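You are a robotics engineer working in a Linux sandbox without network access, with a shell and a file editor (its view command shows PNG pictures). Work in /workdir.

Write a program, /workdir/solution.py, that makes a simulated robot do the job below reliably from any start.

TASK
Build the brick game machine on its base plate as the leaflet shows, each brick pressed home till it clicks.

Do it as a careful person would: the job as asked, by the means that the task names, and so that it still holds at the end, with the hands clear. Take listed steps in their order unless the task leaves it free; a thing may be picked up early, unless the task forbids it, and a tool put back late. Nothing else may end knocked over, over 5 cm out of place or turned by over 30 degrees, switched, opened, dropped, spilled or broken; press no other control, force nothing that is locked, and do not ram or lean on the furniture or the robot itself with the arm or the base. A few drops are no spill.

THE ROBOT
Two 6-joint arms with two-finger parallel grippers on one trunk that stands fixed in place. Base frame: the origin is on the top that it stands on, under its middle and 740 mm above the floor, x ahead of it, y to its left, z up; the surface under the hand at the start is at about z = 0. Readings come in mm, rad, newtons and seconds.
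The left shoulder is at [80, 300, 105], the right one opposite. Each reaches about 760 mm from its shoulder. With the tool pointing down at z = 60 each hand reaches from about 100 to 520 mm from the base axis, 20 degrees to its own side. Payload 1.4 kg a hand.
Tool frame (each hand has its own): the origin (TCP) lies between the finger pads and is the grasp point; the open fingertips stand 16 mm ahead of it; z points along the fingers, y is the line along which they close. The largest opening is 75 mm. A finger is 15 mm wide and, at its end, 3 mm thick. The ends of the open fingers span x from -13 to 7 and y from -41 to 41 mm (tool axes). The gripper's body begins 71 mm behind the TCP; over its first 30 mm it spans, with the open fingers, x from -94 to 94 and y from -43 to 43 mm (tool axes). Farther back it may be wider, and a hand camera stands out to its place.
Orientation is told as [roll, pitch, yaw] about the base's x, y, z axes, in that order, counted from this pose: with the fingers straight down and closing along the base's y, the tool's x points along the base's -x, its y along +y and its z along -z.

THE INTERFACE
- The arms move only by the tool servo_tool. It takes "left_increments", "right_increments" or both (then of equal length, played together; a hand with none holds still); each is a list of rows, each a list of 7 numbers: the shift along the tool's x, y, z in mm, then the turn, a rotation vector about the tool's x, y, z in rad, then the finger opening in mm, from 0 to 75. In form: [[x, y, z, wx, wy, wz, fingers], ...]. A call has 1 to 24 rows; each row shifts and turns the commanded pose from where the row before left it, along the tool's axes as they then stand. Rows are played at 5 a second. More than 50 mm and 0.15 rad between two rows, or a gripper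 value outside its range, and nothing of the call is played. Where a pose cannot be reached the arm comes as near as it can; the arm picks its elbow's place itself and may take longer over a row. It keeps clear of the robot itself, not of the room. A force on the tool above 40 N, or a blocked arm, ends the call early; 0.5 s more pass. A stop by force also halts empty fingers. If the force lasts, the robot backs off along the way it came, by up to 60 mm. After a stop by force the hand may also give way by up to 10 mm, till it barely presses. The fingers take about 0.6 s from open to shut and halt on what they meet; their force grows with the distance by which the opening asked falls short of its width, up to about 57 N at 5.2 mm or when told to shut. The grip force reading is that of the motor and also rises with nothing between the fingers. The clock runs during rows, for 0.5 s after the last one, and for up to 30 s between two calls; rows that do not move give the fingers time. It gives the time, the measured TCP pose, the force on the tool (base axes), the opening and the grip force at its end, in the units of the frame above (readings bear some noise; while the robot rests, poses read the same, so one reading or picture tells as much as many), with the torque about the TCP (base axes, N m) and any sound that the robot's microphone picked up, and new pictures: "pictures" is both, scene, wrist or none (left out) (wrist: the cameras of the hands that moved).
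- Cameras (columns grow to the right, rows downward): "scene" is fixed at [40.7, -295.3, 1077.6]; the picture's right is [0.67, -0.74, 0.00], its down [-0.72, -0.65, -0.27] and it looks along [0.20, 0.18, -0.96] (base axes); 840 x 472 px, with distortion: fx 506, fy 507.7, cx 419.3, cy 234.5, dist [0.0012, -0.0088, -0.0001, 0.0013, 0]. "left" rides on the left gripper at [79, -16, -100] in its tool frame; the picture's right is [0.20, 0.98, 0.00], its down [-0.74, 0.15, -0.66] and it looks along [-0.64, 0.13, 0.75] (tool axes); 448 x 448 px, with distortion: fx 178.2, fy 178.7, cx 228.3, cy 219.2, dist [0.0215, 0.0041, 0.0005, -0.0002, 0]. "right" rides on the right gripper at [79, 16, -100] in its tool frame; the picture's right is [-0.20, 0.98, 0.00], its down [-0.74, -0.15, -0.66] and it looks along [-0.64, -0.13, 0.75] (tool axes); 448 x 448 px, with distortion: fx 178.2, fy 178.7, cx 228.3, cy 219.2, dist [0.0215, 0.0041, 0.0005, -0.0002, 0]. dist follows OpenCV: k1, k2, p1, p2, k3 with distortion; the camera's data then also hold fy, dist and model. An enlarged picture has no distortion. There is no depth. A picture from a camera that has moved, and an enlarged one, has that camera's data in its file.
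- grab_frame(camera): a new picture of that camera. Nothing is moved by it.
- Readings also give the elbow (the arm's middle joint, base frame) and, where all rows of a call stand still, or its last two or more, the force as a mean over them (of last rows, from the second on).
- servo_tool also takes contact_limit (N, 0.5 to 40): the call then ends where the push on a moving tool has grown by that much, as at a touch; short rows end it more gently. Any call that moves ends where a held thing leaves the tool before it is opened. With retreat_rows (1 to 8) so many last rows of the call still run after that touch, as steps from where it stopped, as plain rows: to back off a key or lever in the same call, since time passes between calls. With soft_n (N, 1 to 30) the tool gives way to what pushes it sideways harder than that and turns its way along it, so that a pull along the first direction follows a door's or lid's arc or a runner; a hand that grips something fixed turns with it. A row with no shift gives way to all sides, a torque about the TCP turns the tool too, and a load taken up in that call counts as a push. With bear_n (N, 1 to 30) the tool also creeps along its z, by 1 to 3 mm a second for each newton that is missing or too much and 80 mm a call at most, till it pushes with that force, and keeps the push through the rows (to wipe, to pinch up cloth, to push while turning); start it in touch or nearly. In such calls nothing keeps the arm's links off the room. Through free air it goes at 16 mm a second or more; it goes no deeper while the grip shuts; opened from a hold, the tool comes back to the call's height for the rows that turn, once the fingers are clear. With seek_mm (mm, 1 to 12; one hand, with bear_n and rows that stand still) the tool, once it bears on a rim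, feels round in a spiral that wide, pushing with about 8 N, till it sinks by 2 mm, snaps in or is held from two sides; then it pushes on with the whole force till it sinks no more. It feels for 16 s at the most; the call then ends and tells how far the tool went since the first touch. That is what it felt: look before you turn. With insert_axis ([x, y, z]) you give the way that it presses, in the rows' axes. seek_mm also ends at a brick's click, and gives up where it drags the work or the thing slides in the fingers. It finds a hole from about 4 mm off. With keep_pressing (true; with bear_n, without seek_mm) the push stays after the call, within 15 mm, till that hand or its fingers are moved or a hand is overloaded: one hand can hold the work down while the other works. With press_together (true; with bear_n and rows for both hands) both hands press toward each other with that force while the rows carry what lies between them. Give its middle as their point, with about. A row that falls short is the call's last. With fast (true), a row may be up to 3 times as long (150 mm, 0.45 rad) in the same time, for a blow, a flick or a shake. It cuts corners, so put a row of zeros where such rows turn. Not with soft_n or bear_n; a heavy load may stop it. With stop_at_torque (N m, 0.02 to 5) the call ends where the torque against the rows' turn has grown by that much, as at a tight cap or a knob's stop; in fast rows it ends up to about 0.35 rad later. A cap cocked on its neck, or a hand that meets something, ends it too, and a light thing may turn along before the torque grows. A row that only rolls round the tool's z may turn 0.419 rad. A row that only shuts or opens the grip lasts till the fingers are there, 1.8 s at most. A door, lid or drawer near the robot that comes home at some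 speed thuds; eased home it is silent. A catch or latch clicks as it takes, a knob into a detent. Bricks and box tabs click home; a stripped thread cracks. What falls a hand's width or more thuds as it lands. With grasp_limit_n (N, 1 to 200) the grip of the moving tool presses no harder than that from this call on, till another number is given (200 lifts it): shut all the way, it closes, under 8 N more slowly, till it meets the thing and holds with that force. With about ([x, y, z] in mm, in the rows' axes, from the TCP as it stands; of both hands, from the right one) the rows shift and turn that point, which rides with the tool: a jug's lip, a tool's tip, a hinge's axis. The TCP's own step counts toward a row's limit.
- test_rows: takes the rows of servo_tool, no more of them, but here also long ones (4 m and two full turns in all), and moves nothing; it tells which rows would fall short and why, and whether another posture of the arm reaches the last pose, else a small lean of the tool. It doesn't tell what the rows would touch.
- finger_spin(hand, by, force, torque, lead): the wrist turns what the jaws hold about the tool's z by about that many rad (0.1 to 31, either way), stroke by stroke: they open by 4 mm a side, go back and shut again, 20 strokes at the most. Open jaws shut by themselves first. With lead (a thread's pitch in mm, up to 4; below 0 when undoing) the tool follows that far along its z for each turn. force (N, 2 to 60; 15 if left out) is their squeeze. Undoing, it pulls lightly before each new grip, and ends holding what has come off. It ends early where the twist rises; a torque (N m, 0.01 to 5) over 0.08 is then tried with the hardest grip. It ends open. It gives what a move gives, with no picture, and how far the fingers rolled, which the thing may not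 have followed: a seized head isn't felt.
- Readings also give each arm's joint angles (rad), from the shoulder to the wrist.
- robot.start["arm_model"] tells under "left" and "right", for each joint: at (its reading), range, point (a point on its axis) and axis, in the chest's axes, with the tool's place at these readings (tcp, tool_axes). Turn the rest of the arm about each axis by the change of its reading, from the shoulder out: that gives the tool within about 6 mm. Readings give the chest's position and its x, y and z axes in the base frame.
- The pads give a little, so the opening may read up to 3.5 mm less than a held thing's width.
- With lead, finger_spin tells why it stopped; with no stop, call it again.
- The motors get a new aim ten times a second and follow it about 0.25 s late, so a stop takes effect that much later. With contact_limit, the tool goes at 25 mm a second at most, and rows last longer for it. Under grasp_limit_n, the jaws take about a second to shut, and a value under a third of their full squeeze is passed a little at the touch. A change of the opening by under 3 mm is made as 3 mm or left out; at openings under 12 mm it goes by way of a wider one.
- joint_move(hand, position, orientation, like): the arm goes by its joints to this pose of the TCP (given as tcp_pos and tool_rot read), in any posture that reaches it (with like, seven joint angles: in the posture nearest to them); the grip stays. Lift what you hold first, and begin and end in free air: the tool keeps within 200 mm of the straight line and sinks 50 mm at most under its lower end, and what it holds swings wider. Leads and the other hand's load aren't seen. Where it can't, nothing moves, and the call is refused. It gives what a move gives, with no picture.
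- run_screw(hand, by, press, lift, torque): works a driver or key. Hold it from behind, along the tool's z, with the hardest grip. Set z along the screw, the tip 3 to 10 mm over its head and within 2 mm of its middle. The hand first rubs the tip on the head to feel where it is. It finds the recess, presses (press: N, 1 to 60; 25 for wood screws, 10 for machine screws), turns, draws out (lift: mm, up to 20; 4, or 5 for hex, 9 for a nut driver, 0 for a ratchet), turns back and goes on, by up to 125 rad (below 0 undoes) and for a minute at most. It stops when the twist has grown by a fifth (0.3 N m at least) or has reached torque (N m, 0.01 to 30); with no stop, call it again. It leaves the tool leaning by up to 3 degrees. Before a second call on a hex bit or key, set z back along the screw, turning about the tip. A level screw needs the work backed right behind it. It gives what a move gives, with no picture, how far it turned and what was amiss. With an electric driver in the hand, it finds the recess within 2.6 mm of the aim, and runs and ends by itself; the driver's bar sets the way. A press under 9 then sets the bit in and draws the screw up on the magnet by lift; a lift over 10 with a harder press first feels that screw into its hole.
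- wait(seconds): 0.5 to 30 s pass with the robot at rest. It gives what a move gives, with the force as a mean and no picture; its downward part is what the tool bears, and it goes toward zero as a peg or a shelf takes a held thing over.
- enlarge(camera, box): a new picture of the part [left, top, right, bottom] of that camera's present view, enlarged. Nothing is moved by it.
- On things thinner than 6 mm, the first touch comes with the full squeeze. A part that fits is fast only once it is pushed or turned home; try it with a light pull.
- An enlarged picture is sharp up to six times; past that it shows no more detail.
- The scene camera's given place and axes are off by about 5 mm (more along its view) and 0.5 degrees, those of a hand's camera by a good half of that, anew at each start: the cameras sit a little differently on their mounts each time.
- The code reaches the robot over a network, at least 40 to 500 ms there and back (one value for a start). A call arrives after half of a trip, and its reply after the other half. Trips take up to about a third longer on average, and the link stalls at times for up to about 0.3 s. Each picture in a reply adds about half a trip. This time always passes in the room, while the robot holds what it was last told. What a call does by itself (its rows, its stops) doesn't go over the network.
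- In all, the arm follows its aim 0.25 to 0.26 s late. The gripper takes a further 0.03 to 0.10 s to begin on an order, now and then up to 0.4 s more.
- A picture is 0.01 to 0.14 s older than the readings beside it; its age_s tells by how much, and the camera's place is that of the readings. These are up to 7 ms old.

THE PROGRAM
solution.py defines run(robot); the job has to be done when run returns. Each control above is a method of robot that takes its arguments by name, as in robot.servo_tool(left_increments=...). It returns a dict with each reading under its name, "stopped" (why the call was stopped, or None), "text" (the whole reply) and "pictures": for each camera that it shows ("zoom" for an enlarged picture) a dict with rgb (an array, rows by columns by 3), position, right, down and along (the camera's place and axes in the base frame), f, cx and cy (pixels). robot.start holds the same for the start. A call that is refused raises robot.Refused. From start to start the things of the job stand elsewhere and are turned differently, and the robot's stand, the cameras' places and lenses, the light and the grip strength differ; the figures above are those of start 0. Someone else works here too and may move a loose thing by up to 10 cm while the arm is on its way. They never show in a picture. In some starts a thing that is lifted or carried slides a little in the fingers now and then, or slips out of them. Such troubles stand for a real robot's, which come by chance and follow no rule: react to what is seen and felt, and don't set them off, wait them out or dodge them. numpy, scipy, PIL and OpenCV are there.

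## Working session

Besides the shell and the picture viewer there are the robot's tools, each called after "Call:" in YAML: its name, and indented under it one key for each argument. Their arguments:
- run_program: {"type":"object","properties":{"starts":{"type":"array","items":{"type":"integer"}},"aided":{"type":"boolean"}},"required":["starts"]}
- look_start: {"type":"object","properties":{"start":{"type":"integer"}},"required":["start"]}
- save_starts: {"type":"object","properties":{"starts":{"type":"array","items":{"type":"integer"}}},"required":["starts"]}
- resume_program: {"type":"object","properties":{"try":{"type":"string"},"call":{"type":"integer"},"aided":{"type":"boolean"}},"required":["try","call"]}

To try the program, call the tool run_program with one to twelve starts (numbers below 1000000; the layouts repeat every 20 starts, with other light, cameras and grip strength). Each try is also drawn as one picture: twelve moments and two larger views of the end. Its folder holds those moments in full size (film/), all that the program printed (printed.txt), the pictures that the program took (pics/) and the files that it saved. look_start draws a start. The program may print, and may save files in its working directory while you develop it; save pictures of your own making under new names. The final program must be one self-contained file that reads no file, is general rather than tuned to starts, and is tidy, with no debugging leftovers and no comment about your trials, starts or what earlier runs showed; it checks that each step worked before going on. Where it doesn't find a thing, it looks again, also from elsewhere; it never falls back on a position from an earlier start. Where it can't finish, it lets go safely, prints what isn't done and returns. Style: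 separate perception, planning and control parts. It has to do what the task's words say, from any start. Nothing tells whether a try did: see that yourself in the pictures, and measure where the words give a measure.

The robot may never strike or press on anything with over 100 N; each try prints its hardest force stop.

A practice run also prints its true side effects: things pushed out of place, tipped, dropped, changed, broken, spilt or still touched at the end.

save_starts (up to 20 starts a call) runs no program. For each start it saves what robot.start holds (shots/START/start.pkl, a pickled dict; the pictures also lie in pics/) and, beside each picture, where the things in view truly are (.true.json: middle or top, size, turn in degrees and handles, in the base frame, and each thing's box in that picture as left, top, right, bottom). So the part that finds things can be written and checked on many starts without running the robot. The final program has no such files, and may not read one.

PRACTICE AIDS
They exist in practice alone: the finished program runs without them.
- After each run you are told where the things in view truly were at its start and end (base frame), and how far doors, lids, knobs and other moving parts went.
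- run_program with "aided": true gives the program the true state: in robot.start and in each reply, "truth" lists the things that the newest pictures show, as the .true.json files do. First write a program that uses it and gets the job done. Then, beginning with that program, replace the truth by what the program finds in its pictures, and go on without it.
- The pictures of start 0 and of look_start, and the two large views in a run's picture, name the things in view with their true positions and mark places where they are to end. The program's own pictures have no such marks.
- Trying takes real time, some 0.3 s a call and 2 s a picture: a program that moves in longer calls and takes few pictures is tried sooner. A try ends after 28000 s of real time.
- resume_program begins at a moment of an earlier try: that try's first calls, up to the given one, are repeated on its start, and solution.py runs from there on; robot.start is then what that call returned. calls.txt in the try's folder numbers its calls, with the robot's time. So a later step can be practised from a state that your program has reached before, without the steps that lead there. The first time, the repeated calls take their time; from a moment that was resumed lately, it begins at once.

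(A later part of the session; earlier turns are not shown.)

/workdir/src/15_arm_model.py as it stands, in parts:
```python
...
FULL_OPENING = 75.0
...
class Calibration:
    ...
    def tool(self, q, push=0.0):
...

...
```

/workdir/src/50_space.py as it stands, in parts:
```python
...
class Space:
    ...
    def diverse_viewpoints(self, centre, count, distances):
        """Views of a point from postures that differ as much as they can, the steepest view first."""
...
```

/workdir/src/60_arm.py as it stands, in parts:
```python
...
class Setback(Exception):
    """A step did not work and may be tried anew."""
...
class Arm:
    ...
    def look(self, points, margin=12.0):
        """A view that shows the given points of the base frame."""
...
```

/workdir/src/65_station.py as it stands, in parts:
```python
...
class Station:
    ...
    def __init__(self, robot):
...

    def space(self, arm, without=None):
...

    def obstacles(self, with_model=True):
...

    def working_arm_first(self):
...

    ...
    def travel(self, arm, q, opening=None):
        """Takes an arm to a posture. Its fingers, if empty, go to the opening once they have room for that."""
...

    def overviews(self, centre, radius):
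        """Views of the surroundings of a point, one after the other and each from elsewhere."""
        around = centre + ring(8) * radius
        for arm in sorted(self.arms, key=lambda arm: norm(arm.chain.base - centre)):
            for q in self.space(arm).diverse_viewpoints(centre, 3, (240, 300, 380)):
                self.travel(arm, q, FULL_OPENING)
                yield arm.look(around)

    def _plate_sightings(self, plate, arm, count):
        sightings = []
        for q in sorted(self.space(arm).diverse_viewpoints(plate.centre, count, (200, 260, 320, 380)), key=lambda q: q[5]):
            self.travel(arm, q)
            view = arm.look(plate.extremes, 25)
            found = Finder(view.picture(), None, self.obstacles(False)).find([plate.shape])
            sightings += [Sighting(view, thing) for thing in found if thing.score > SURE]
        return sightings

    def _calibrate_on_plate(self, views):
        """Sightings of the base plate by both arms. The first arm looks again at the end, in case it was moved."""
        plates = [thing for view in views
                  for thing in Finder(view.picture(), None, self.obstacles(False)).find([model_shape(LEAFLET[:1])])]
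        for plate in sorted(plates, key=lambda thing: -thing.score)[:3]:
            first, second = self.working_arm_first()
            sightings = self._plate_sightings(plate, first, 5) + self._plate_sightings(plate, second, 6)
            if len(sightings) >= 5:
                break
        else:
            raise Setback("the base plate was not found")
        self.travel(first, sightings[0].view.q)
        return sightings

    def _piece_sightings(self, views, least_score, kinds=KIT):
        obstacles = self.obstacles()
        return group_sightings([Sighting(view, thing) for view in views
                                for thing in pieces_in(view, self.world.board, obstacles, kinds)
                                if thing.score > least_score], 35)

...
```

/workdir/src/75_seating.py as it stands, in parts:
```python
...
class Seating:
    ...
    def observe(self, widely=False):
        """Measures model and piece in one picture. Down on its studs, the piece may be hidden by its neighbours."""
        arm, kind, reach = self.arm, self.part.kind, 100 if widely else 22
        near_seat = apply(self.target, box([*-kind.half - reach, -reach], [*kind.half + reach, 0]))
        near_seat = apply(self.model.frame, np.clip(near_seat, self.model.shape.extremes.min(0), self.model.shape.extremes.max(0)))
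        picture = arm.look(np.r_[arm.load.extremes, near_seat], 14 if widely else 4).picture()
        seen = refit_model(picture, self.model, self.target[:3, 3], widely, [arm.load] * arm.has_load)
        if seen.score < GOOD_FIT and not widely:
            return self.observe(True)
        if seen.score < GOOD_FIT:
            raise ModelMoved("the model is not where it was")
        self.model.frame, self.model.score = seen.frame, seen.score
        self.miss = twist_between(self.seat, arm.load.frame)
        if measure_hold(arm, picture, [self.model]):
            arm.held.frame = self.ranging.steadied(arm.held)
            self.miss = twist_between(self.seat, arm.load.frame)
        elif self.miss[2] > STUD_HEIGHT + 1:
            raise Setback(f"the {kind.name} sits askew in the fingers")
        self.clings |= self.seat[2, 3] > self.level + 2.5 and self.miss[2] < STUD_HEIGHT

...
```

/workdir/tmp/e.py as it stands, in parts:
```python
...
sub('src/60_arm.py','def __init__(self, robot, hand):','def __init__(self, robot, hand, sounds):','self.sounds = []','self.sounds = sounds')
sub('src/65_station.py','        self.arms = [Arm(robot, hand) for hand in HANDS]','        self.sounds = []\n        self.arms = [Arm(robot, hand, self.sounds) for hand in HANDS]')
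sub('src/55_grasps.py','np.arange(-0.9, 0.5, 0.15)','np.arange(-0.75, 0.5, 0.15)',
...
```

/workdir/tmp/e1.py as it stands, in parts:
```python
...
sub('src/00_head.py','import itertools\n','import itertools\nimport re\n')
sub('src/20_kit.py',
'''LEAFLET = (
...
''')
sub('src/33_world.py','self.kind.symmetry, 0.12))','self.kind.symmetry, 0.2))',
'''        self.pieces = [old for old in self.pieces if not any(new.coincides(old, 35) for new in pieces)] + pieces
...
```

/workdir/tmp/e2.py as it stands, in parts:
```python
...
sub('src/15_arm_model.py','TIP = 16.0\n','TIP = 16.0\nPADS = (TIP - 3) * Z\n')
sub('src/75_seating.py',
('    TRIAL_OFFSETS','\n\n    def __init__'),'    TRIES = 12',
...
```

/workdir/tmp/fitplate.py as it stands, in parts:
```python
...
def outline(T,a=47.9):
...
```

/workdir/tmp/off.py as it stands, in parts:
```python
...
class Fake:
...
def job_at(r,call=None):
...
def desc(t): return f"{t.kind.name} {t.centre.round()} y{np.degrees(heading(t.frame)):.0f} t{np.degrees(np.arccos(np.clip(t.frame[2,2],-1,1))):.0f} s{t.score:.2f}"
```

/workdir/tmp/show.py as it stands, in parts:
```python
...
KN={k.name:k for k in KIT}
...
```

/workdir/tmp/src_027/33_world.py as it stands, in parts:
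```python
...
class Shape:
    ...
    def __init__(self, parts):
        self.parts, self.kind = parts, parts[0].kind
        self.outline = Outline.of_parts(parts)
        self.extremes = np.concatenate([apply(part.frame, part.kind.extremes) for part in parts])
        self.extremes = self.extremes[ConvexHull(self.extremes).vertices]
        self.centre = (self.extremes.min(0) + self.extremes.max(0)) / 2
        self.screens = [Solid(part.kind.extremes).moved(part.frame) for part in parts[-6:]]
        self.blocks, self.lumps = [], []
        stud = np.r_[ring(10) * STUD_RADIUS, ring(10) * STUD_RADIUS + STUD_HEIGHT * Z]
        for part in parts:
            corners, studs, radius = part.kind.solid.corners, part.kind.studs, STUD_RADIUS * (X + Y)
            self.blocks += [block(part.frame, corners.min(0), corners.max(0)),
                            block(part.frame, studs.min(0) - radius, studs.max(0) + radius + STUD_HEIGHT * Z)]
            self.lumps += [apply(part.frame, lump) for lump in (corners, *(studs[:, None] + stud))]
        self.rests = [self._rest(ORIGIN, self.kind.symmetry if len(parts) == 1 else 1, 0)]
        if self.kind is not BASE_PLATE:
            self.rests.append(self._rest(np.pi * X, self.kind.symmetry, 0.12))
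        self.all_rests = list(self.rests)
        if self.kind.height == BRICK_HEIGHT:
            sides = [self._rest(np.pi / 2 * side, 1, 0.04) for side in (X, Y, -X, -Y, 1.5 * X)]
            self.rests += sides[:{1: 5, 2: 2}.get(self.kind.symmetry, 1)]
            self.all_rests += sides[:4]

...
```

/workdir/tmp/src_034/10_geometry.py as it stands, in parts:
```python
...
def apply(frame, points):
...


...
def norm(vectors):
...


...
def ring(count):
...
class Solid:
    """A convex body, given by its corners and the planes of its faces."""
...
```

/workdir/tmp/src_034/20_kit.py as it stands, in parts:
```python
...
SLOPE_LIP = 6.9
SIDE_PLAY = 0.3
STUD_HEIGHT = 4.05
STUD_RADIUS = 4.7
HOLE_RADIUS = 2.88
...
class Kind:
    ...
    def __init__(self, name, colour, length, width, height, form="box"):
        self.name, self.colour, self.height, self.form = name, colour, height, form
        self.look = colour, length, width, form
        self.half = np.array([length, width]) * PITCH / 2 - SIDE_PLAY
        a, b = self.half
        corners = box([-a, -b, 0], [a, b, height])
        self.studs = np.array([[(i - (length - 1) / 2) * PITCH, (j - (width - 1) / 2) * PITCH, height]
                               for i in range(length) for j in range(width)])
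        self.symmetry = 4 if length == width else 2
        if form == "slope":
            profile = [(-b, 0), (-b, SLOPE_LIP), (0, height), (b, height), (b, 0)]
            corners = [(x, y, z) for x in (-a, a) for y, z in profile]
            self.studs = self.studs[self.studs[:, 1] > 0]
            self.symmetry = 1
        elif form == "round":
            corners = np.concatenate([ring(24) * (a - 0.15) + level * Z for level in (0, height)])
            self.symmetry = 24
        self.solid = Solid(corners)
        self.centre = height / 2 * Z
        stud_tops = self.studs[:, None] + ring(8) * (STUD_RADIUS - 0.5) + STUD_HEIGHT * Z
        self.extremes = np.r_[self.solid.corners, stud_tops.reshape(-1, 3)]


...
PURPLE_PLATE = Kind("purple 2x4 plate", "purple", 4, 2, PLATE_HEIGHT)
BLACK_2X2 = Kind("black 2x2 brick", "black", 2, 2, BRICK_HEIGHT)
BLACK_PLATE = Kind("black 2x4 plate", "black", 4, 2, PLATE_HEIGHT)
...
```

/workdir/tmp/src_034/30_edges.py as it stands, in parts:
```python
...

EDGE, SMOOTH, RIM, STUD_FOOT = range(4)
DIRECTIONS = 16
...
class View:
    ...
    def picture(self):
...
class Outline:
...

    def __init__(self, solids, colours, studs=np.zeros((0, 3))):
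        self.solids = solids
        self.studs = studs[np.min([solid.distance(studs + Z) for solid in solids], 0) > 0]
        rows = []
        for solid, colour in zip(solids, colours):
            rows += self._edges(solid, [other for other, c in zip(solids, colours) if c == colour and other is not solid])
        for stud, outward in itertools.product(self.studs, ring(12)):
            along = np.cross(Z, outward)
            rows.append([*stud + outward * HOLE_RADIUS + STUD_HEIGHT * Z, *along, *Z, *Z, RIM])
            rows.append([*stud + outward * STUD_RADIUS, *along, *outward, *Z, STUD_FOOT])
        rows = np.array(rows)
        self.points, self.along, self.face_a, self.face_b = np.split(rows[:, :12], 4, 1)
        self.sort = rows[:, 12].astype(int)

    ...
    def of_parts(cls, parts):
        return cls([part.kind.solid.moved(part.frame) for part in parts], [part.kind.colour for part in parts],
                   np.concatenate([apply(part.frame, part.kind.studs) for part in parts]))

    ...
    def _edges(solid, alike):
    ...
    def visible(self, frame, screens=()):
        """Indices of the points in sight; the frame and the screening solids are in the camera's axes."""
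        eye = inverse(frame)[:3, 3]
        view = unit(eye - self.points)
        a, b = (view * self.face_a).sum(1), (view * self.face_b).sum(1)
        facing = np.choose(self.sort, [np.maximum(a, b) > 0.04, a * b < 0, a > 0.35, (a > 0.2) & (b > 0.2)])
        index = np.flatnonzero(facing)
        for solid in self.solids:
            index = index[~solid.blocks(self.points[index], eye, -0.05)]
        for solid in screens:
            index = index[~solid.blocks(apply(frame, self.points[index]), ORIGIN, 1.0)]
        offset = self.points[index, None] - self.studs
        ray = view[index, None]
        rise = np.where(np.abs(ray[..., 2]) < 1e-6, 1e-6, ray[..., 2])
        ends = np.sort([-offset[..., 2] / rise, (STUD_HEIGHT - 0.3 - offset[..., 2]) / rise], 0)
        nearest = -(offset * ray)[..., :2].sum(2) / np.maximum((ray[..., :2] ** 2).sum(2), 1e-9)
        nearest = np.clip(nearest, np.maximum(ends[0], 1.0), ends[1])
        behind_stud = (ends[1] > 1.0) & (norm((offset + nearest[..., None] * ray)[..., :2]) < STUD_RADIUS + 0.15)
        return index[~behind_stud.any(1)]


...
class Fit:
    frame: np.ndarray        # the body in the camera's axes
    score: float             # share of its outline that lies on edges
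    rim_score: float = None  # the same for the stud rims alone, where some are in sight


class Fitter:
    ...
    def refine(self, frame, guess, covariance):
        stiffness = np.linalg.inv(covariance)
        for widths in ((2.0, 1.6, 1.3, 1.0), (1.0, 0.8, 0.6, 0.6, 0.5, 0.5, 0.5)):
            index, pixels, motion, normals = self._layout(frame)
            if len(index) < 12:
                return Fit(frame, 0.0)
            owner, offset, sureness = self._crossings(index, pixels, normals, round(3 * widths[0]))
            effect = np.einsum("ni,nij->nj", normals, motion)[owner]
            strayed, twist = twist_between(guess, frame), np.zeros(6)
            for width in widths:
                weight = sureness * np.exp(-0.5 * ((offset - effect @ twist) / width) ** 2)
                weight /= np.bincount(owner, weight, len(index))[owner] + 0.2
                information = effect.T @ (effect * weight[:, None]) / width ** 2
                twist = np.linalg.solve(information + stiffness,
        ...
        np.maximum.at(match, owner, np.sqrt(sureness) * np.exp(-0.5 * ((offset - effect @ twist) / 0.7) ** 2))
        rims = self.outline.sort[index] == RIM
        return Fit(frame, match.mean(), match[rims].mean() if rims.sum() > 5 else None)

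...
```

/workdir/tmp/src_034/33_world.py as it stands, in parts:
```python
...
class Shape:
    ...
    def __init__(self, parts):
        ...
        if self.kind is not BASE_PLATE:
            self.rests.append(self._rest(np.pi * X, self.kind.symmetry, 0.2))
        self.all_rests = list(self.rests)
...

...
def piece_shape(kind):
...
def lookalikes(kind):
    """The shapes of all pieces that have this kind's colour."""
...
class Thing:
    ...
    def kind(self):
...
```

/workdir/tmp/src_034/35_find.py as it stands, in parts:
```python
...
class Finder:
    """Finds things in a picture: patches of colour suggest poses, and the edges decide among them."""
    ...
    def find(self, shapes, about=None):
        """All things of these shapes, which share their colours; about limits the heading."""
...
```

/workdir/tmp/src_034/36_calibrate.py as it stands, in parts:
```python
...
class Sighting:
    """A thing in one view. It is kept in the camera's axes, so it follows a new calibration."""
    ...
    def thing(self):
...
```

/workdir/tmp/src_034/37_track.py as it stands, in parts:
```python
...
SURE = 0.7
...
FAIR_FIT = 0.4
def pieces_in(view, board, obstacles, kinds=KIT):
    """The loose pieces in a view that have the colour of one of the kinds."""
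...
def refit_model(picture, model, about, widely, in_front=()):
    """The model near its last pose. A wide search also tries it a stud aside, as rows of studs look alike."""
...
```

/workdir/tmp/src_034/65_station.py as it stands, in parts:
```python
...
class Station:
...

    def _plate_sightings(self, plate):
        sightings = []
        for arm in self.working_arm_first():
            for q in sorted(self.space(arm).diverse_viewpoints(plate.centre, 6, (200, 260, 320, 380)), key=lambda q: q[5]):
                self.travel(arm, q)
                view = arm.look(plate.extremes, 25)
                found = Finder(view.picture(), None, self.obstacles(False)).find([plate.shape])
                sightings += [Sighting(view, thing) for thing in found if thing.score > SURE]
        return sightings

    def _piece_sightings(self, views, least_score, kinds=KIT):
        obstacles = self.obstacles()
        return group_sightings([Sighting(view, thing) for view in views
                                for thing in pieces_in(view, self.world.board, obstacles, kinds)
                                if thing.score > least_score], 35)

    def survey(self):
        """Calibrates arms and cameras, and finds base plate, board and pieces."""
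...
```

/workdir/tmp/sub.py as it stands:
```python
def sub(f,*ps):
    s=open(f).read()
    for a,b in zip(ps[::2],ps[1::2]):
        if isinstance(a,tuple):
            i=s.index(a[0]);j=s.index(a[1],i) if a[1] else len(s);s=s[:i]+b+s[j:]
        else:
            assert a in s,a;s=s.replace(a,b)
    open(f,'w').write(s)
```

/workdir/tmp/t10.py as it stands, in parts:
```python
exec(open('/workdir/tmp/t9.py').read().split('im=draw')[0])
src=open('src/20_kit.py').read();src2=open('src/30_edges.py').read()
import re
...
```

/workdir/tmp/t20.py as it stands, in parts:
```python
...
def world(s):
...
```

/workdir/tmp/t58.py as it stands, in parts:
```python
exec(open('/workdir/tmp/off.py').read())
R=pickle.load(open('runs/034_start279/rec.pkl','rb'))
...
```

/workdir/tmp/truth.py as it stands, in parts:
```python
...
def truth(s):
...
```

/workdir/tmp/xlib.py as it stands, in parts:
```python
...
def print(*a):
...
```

```bash
cd /workdir && python3 - <<'E'
import sys;sys.path.insert(0,'tmp')
from sub import sub
sub('src/75_seating.py','[arm.load] * arm.has_load','[arm.load]')
sub('src/65_station.py',
('    def _plate_sightings','    def _piece_sightings'),
'''    def _plate_sightings(self, plate):
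        sightings = []
        for arm in self.working_arm_first():
            postures = self.space(arm).diverse_viewpoints(plate.centre, 6, (200, 260, 320, 380))
            for view in self._views(arm, sorted(postures, key=lambda q: q[5]), plate.extremes, 25):
                found = Finder(view.picture(), None, self.obstacles(False)).find([plate.shape])
                sightings += [Sighting(view, thing) for thing in found if thing.score > SURE]
        return sightings

    def _still_there(self, sighting):
        """Whether a second look from the same place shows the base plate as the sighting did."""
        arm, plate = next(arm for arm in self.arms if arm.calibration is sighting.view.calibration), sighting.thing
        self.travel(arm, sighting.view.q)
        seen = refit_model(arm.look(plate.extremes, 25).picture(), plate, plate.shape.centre, True)
        return seen.score > FAIR_FIT and norm((seen.centre - plate.centre)[:2]) < 7

''',
('        around = centre + ring(8) * radius\n','    def _plate_sightings'),
'''        for arm in sorted(self.arms, key=lambda arm: norm(arm.chain.base - centre)):
            yield from self._views(arm, self.space(arm).diverse_viewpoints(centre, 3, (240, 300, 380)), centre + ring(8) * radius)

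''',
'''    def overviews(self''','''    def _views(self, arm, postures, points, margin=12.0):
        """A view of the points from each of the postures that the arm gets to."""
        for q in postures:
            try:
                self.travel(arm, q, FULL_OPENING)
            except OutOfReach:
                continue
            yield arm.look(points, margin)

    def overviews(self''',
'''            raise Setback("the base plate was not found")
        world.model''','''            raise Setback("the base plate was not found")
        if not self._still_there(sightings[0]):
            raise Setback("the base plate was moved while it was measured")
        world.model''')
# E: the hollow foot
sub('src/30_edges.py','EDGE, SMOOTH, RIM, STUD_FOOT = range(4)','EDGE, SMOOTH, HOLLOW, RIM, STUD_FOOT = range(5)',
'''    def __init__(self, solids, colours, studs=np.zeros((0, 3))):
''','''    def __init__(self, solids, colours, studs=np.zeros((0, 3)), hollow=None):
''',
'''        rows = np.array(rows)
''','''        if hollow:
            rows += [[*row[:6], *-Z, *-Z, HOLLOW] for row in self._edges(hollow, []) if abs(row[2]) < 0.01]
        rows = np.array(rows)
''',
'''                   np.concatenate([apply(part.frame, part.kind.studs) for part in parts]))''',
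'''                   np.concatenate([apply(part.frame, part.kind.studs) for part in parts]), parts[0].kind.hollow)''',
'a * b < 0, a > 0.35,','a * b < 0, a > 0.25, a > 0.35,',
'''        rims = self.outline.sort[index] == RIM
''','''        rims = np.isin(self.outline.sort[index], (RIM, HOLLOW))
''',
'# the same for the stud rims alone, where some are in sight','# the same for the rims of studs and hollow foot, where some are in sight')
sub('src/20_kit.py','''        self.centre = height''','''        self.hollow = Solid(self.solid.corners * [*1 - WALL / self.half, 0.5])
        self.centre = height''','SIDE_PLAY = 0.3\n','SIDE_PLAY = 0.3\nWALL = 2.9\n')
E
cat > tmp/t59.py <<'E'
exec(open('/workdir/tmp/off.py').read())
j=job_at('277');R=j.R
for W in (2.4,2.7,3.0):
  K=KN['black 2x2 brick'];K.hollow=Solid(K.solid.corners*[*1-W/K.half,.5]);piece_shape.cache_clear();print(W)
  for i in (100,103,109,110,111,112,113,114,115,119):
    p=picture(R['views'][i]);F=Finder(p,j.world.board,[]).find(lookalikes(K))
    print(i,[(desc(t),np.array(t.notes[:3],float)) for t in F if t.score>.55])
E
python3 tmp/t59.py; cat tmp/t41.py | head -30
```

```text
2.4
100 [('black 2x2 brick [ 315. -111.   24.] y33 t1 s0.71', array([0.86, 0.69, 0.37]))]
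103 [('black 2x2 brick [306.  77.  27.] y-30 t90 s0.84', array([0.79, 0.78, 0.6 ]))]
109 [('black 2x2 brick [291. -59.  26.] y54 t1 s0.75', array([0.82, 0.76,  nan]))]
110 [('black 2x2 brick [289. -57.  22.] y54 t179 s0.69', array([0.82, 0.73, 0.36]))]
111 [('black 2x2 brick [287. -59.  25.] y54 t1 s0.80', array([0.81, 0.82,  nan]))]
112 [('black 2x2 brick [289. -57.  22.] y54 t179 s0.64', array([0.82, 0.68, 0.3 ]))]
113 [('black 2x2 brick [289. -58.  26.] y54 t1 s0.79', array([0.82, 0.81,  nan])), ('black 2x4 plate [ 548. -161.   11.] y101 t11 s0.57', array([0.63, 0.79,  nan]))]
114 [('black 2x2 brick [288. -56.  26.] y54 t2 s0.56', array([0.87, 0.55, 0.05]))]
115 [('black 2x2 brick [287. -59.  19.] y54 t179 s0.88', array([0.86, 0.94, 0.95]))]
119 [('black 2x2 brick [286. -56.  26.] y28 t90 s0.64', array([0.82, 0.64, 0.07]))]
2.7
100 [('black 2x2 brick [ 315. -111.   24.] y33 t1 s0.71', array([0.86, 0.69, 0.37]))]
103 [('black 2x2 brick [306.  77.  27.] y-30 t90 s0.84', array([0.79, 0.78, 0.6 ]))]
109 [('black 2x2 brick [291. -59.  26.] y54 t1 s0.75', array([0.82, 0.76,  nan]))]
110 [('black 2x2 brick [289. -57.  22.] y54 t179 s0.80', array([0.82, 0.81, 0.64]))]
111 [('black 2x2 brick [287. -59.  25.] y54 t1 s0.80', array([0.81, 0.82,  nan]))]
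112 [('black 2x2 brick [289. -57.  22.] y54 t179 s0.78', array([0.81, 0.77, 0.61]))]
113 [('black 2x2 brick [289. -58.  26.] y54 t1 s0.79', array([0.82, 0.81,  nan])), ('black 2x4 plate [ 548. -161.   11.] y101 t11 s0.57', array([0.63, 0.79,  nan]))]
114 [('black 2x2 brick [288. -56.  22.] y54 t180 s0.82', array([0.87, 0.79, 0.65]))]
115 [('black 2x2 brick [286. -59.  21.] y54 t179 s0.72', array([0.87, 0.64, 0.51]))]
119 [('black 2x2 brick [286. -56.  26.] y29 t90 s0.79', array([0.82, 0.75, 0.4 ]))]
3.0
100 [('black 2x2 brick [ 315. -111.   24.] y33 t1 s0.71', array([0.86, 0.69, 0.37]))]
103 [('black 2x2 brick [306.  77.  27.] y-30 t90 s0.84', array([0.79, 0.78, 0.6 ]))]
109 [('black 2x2 brick [291. -59.  26.] y54 t1 s0.75', array([0.82, 0.76,  nan]))]
110 [('black 2x2 brick [289. -57.  22.] y54 t179 s0.82', array([0.82, 0.86, 0.8 ]))]
111 [('black 2x2 brick [287. -59.  25.] y54 t1 s0.80', array([0.81, 0.82,  nan]))]
112 [('black 2x2 brick [289. -57.  22.] y54 t180 s0.81', array([0.82, 0.83, 0.79]))]
113 [('black 2x2 brick [289. -58.  26.] y54 t1 s0.79', array([0.82, 0.81,  nan])), ('black 2x4 plate [ 548. -161.   11.] y101 t11 s0.57', array([0.63, 0.79,  nan]))]
114 [('black 2x2 brick [288. -56.  22.] y54 t179 s0.83', array([0.87, 0.81, 0.79]))]
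115 [('black 2x2 brick [287. -59.  22.] y54 t179 s0.87', array([0.87, 0.9 , 0.88]))]
119 [('black 2x2 brick [286. -56.  26.] y28 t90 s0.90', array([0.82, 0.85, 0.71]))]
import sys;sys.path.insert(0,'tmp')
from truth import *
import pickle
for s in range(20):
    st=pickle.load(open(f'shots/{s}/start.pkl','rb'));o=[]
    for t in truth(s):
        x,y,z=t['centre']
        if t['name'].startswith('beige'):continue
        d=np.hypot(x-60,abs(y)-300);dp=np.hypot(max(abs(x-60)-38,0),max(abs(abs(y)-300)-102,0));d0=np.hypot(x,y)
        if d<150 or dp<75 or d0<150: o.append(f"{SHORT[t['name']]}({x:.0f},{y:.0f} y{t['yaw']:.0f} t{t['tilt']} dJ{d:.0f} dP{dp:.0f})")
    print(s,len(truth(s)),*o)
```

```bash
cd /workdir && python3 - <<'E'
import sys;sys.path.insert(0,'tmp')
from sub import sub
sub('src/20_kit.py','WALL = 2.9','WALL = 3.0')
sub('src/33_world.py','self.kind.symmetry, 0.2))','self.kind.symmetry, 0.12))')
sub('tmp/t59.py','(2.4,2.7,3.0)','(3.0,3.2)')
E
python3 tmp/t59.py | cut -c1-110; cat > tmp/t60.py <<'E'
# survey regression: finder on the recorded survey views vs truth
exec(open('/workdir/tmp/off.py').read())
sys.path.insert(0,'tmp');from truth import *
N={'P24':'purple 2x4 brick','P12':'purple 1x2','P14':'purple 1x4','BASE':'grey','K22':'black 2x2','SLO':'teal sloped','KPL':'black 2x4','T24':'teal 2x4','RED':'red','WHI':'white','Y24':'yellow','PPL':'purple 2x4 plate'}
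for r in sys.argv[1:]:
    j=job_at(r);R=j.R;out=[];n=0;TT=[t for t in truth(int(r)) if SHORT[t['name']] not in('BRD','BASE')]
    class V:
        def __init__(s,v):s.v=v
        def picture(s):return picture(s.v)
    for i,v in enumerate(R['views']):
        if v['model'] and v['board'] is not None and i>44:break
        a=[a for a in j.arms if a.hand==v['hand']][0];v=dict(v,camera=a.calibration.tool(v['q'])@a.calibration.mount)
        if v['opening']<70:continue
        for t in pieces_in(V(v),j.world.board,j.station.obstacles()):
            if t.score<.62:continue
            n+=1;c=min(TT,key=lambda c:norm(t.centre-c['centre']));tilt=np.degrees(np.arccos(np.clip(t.frame[2,2],-1,1)))
            if norm(t.centre-c['centre'])>45 or not t.kind.name.startswith(N[SHORT[c['name']]]) or abs(tilt-c['tilt'])>25: out.append((i,desc(t),SHORT[c['name']],c['tilt']))
    print(r,n,out)
E
(python3 tmp/t60.py 260 263 264 & python3 tmp/t60.py 265 270 277 279; wait)
```

```text
3.0
100 [('black 2x2 brick [ 315. -111.   24.] y33 t1 s0.71', array([0.86, 0.69, 0.37]))]
103 [('black 2x2 brick [306.  77.  27.] y-30 t90 s0.84', array([0.79, 0.78, 0.6 ]))]
109 [('black 2x2 brick [290. -58.  22.] y54 t179 s0.87', array([0.87, 0.83, 0.87]))]
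110 [('black 2x2 brick [289. -57.  22.] y54 t179 s0.86', array([0.82, 0.86, 0.8 ]))]
111 [('black 2x2 brick [287. -59.  25.] y54 t1 s0.80', array([0.81, 0.82,  nan]))]
112 [('black 2x2 brick [289. -57.  22.] y54 t180 s0.85', array([0.82, 0.83, 0.79]))]
113 [('black 2x2 brick [289. -58.  22.] y54 t179 s0.89', array([0.86, 0.86, 0.86])), ('black 2x4 plate [ 548. 
114 [('black 2x2 brick [288. -56.  22.] y54 t179 s0.87', array([0.87, 0.81, 0.79]))]
115 [('black 2x2 brick [287. -59.  22.] y54 t179 s0.91', array([0.87, 0.9 , 0.88]))]
119 [('black 2x2 brick [286. -56.  26.] y28 t90 s0.90', array([0.82, 0.85, 0.71]))]
3.2
100 [('black 2x2 brick [ 315. -111.   24.] y33 t1 s0.71', array([0.86, 0.69, 0.37]))]
103 [('black 2x2 brick [306.  77.  27.] y-30 t90 s0.84', array([0.79, 0.78, 0.6 ]))]
109 [('black 2x2 brick [290. -59.  22.] y54 t180 s0.85', array([0.87, 0.78, 0.7 ]))]
110 [('black 2x2 brick [289. -57.  22.] y54 t179 s0.77', array([0.82, 0.74, 0.48]))]
111 [('black 2x2 brick [287. -59.  25.] y54 t1 s0.80', array([0.81, 0.82,  nan]))]
112 [('black 2x2 brick [289. -57.  22.] y54 t179 s0.74', array([0.82, 0.7 , 0.46]))]
113 [('black 2x2 brick [289. -58.  22.] y54 t179 s0.87', array([0.86, 0.82, 0.68])), ('black 2x4 plate [ 548. 
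114 [('black 2x2 brick [288. -56.  22.] y54 t178 s0.80', array([0.88, 0.74, 0.52]))]
115 [('black 2x2 brick [291. -60.  28.] y-126 t90 s0.64', array([0.74, 0.6 ,  nan]))]
119 [('black 2x2 brick [286. -56.  26.] y28 t91 s0.81', array([0.82, 0.78, 0.44]))]
260 72 [(2, 'purple 1x2 brick [ 194. -288.   11.] y-95 t89 s0.81', 'P14', 0), (3, 'purple 2x4 plate [309.   5.  15.] y77 t1 s0.84', 'RED', 90), (5, 'purple 1x2 brick [ 194. -285.    7.] y-95 t90 s0.78', 'P14', 0), (8, 'purple 1x2 brick [ 195. -287.    8.] y-95 t90 s0.76', 'P14', 0), (9, 'purple 2x4 plate [306.   6.  13.] y77 t1 s0.77', 'RED', 90), (10, 'purple 2x4 plate [306.   7.  15.] y77 t0 s0.77', 'RED', 90), (11, 'purple 2x4 plate [309.   4.  13.] y77 t1 s0.75', 'RED', 90), (16, 'purple 2x4 plate [307.   2.  15.] y78 t0 s0.90', 'RED', 90), (24, 'purple 1x2 brick [ 269. -128.   21.] y-0 t1 s0.68', 'P14', 0), (24, 'purple 1x2 brick [ 191. -290.    6.] y-95 t90 s0.92', 'P14', 0), (26, 'purple 1x2 brick [ 191. -293.    7.] y-95 t89 s0.83', 'P14', 0), (28, 'purple 1x2 brick [ 271. -128.   23.] y1 t0 s0.67', 'P14', 0), (32, 'white 1x2 plate [ 537. -243.   12.] y2 t20 s0.65', 'P24', 0), (33, 'purple 1x2 brick [ 189. -285.    9.] y-95 t89 s0.93', 'P14', 0), (39, 'teal sloped brick [ 366. -541.   23.] y-122 t1 s0.78', 'T24', 0), (40, 'purple 1x2 brick [ 231. -523.   20.] y55 t1 s0.62', 'P14', 0)]
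263 91 [(7, 'yellow 2x4 brick [ 397. -353.   20.] y167 t0 s0.93', 'SLO', 0), (9, 'yellow 2x4 brick [ 396. -352.   20.] y167 t0 s0.79', 'SLO', 0), (13, 'purple 2x4 plate [463. 394.  15.] y82 t0 s0.87', 'P24', 0), (16, 'purple 2x4 plate [463. 393.  14.] y81 t0 s0.90', 'P24', 0), (17, 'purple 1x2 brick [192. 162.  12.] y70 t0 s0.63', 'P14', 0), (18, 'purple 1x2 brick [195. 166.  16.] y63 t90 s0.71', 'P14', 0), (25, 'white 1x2 plate [ 563. -204.   10.] y126 t17 s0.66', 'SLO', 0), (26, 'white 1x2 plate [551.   5.  11.] y78 t20 s0.64', 'P24', 0), (31, 'black 2x4 plate [553. 163.  12.] y26 t18 s0.66', 'P24', 0), (31, 'white 1x2 plate [561. 168.   9.] y102 t17 s0.65', 'P24', 0), (33, 'black 2x4 plate [550. -42.  11.] y177 t16 s0.63', 'P24', 0), (33, 'white 1x2 plate [549. -54.  10.] y0 t17 s0.62', 'P24', 0), (34, 'yellow 2x4 brick [ 395. -356.   19.] y167 t0 s0.93', 'SLO', 0), (36, 'yellow 2x4 brick [ 395. -354.   19.] y167 t1 s0.90', 'SLO', 0), (37, 'purple 2x4 plate [464. 394.  13.] y82 t0 s0.99', 'P24', 0), (39, 'purple 2x4 plate [464. 398.  14.] y82 t1 s0.78', 'P24', 0)]
264 92 [(2, 'purple 2x4 plate [493.  35.  13.] y91 t0 s0.74', 'P24', 0), (2, 'purple 1x4 brick [352. 202.  16.] y-2 t23 s0.69', 'P24', 23), (3, 'purple 2x4 plate [495.  33.  14.] y90 t0 s0.87', 'P24', 0), (3, 'purple 1x4 brick [286. -52.  21.] y75 t4 s0.81', 'P24', 0), (4, 'purple 2x4 plate [495.  32.  13.] y90 t1 s0.62', 'P24', 0), (5, 'purple 1x2 brick [363. -96.  19.] y141 t0 s0.70', 'P24', 0), (10, 'purple 2x4 plate [491.  36.  14.] y91 t1 s0.86', 'P24', 0), (13, 'purple 1x4 brick [289. -47.  22.] y74 t1 s0.83', 'P24', 0), (15, 'purple 2x4 plate [495.  36.  13.] y91 t1 s0.87', 'P24', 0), (16, 'purple 2x4 plate [494.  36.  12.] y90 t2 s0.82', 'P24', 0), (17, 'purple 2x4 plate [493.  34.  12.] y90 t1 s0.80',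 'P24', 0), (21, 'purple 2x4 plate [490.  32.  12.] y90 t1 s0.86', 'P24', 0), (21, 'purple 1x4 brick [282. -51.  19.] y73 t3 s0.85', 'P24', 0), (22, 'purple 1x4 brick [284. -50.  20.] y74 t1 s0.86', 'P24', 0), (23, 'purple 2x4 plate [491.  34.  14.] y91 t1 s0.81', 'P24', 0), (29, 'white 1x2 plate [ 576. -396.   12.] y154 t21 s0.69', 'P24', 0)]
265 82 [(4, 'white 1x2 plate [179. 303.  12.] y57 t22 s0.75', 'RED', 0), (18, 'purple 2x4 plate [280. 399.  19.] y90 t1 s0.85', 'P24', 0), (18, 'white 1x2 plate [178. 298.  11.] y58 t21 s0.63', 'RED', 0), (19, 'purple 2x4 plate [279. 400.  15.] y90 t0 s0.95', 'P24', 0), (19, 'white 1x2 plate [179. 298.  12.] y58 t23 s0.85', 'RED', 0), (20, 'red round brick [152. 154.  14.] y-1 t179 s0.73', 'RED', 0), (22, 'white 1x2 plate [179. 299.  11.] y58 t23 s0.84', 'RED', 0), (22, 'red round brick [153. 155.  22.] y-2 t176 s0.90', 'RED', 0), (31, 'purple 1x2 brick [337. 236.  20.] y121 t1 s0.77', 'P24', 0), (36, 'purple 2x4 plate [279. 403.  17.] y89 t0 s0.90', 'P24', 0), (37, 'purple 2x4 plate [279. 403.  15.] y90 t1 s0.91', 'P24', 0), (40, 'purple 2x4 plate [280. 402.  15.] y89 t1 s0.82', 'P24', 0)]
270 85 [(2, 'purple 2x4 plate [407.  87.  16.] y130 t1 s0.88', 'P24', 0), (3, 'purple 1x2 brick [ 219. -433.   21.] y157 t1 s0.97', 'P14', 12), (5, 'purple 1x2 brick [ 217. -435.   24.] y157 t1 s0.86', 'P14', 12), (6, 'purple 1x2 brick [ 219. -433.   22.] y157 t1 s0.95', 'P14', 12), (10, 'purple 2x4 plate [405.  89.  16.] y131 t0 s0.93', 'P24', 0), (11, 'black 2x2 brick [ 539. -245.   24.] y114 t117 s0.63', 'KPL', 0), (15, 'purple 2x4 plate [408.  90.  13.] y131 t1 s0.94', 'P24', 0), (18, 'white 1x2 plate [273. 263.  19.] y141 t1 s0.62', 'K22', 0), (20, 'red round brick [199.  81.  15.] y-14 t180 s0.79', 'RED', 0), (22, 'purple 2x4 plate [407.  86.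  12.] y130 t1 s0.71', 'P24', 0), (23, 'purple 1x2 brick [156.  26.  16.] y167 t89 s0.71', 'P14', 0), (28, 'white 1x2 plate [ 534. -158.   10.] y153 t18 s0.68', 'P24', 0), (32, 'black 2x4 plate [550. -75.   9.] y88 t16 s0.68', 'P24', 0), (32, 'white 1x2 plate [549. -57.  10.] y170 t15 s0.65', 'P24', 0), (34, 'black 2x4 plate [ 536. -160.   12.] y167 t16 s0.64', 'P24', 0), (34, 'white 1x2 plate [ 540. -158.   10.] y140 t17 s0.62', 'P24', 0), (36, 'purple 1x2 brick [ 217. -436.   25.] y157 t2 s0.86', 'P14', 12), (37, 'purple 1x2 brick [ 220. -433.   24.] y157 t1 s0.91', 'P14', 12)]
277 86 [(0, 'purple 2x4 plate [353. 192.  12.] y157 t17 s0.83', 'P24', 9), (6, 'yellow 2x4 brick [ 388. -539.   22.] y40 t0 s0.82', 'P12', 0), (7, 'purple 2x4 plate [352. 195.  15.] y157 t16 s0.76', 'P24', 9), (7, 'black 2x2 brick [ 312. -107.   19.] y33 t180 s0.71', 'K22', 0), (9, 'black 2x2 brick [ 318. -110.   21.] y-57 t90 s0.66', 'K22', 0), (16, 'purple 2x4 plate [356. 193.  11.] y157 t18 s0.71', 'P24', 13), (18, 'purple 2x4 plate [356. 197.  10.] y157 t17 s0.68', 'P24', 13), (18, 'purple 1x2 brick [441. 222.  14.] y-156 t102 s0.62', 'P24', 13), (20, 'purple 2x4 plate [356. 193.  10.] y157 t20 s0.73', 'P24', 13), (32, 'white 1x2 plate [ 546. -239.   10.] y28 t17 s0.65', 'P24', 0), (34, 'white 1x2 plate [ 548. -385.   12.] y140 t20 s0.63', 'SLO', 0), (36, 'yellow 2x4 brick [ 387. -539.   20.] y40 t1 s0.98', 'P12', 0), (37, 'purple 1x2 brick [ 111. -507.   13.] y75 t0 s0.66', 'P14', 0), (38, 'yellow 2x4 brick [ 389. -536.   19.] y40 t1 s0.89', 'SLO', 0), (39, 'yellow 2x4 brick [ 387. -537.   20.] y41 t0 s0.89', 'P12', 0), (40, 'yellow 2x4 brick [ 389. -537.   19.] y41 t0 s0.99', 'P12', 0), (42, 'yellow 2x4 brick [ 387. -538.   20.] y40 t0 s0.93', 'P12', 0)]
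279 91 [(0, 'purple 2x4 plate [383. 209.  12.] y68 t0 s0.83', 'P24', 0), (1, 'yellow 2x4 brick [ 385. -264.   20.] y93 t0 s0.98', 'SLO', 0), (2, 'yellow 2x4 brick [ 386. -265.   22.] y93 t0 s0.97', 'SLO', 0), (3, 'purple 2x4 plate [386. 207.  15.] y68 t1 s0.86', 'P24', 0), (5, 'yellow 2x4 brick [ 385. -268.   22.] y93 t1 s0.91', 'SLO', 0), (7, 'yellow 2x4 brick [ 387. -264.   19.] y92 t1 s0.93', 'SLO', 0), (10, 'purple 2x4 plate [383. 209.  16.] y69 t0 s0.90', 'P24', 0), (14, 'purple 1x2 brick [384. 186.  25.] y-21 t90 s0.63', 'P24', 0), (14, 'black 2x2 brick [317. 107.  24.] y-152 t89 s0.65', 'K22', 0), (15, 'purple 2x4 plate [385. 209.  15.] y68 t1 s0.76', 'P24', 0), (16, 'purple 2x4 plate [386. 209.  11.] y69 t0 s0.93', 'P24', 0), (16, 'purple 1x2 brick [452. 344.  17.] y75 t2 s0.80', 'P24', 0), (17, 'purple 2x4 plate [384. 211.  10.] y69 t1 s0.94', 'P24', 0), (18, 'purple 2x4 plate [384. 206.  13.] y68 t1 s0.84', 'P24', 0), (18, 'purple 1x2 brick [229. 115.  20.] y55 t5 s0.73', 'P14', 0), (19, 'purple 2x4 plate [387. 208.  13.] y68 t0 s0.82', 'P24', 0), (31, 'purple 2x4 plate [385. 217.  14.] y68 t1 s0.65', 'P24', 0)]
```

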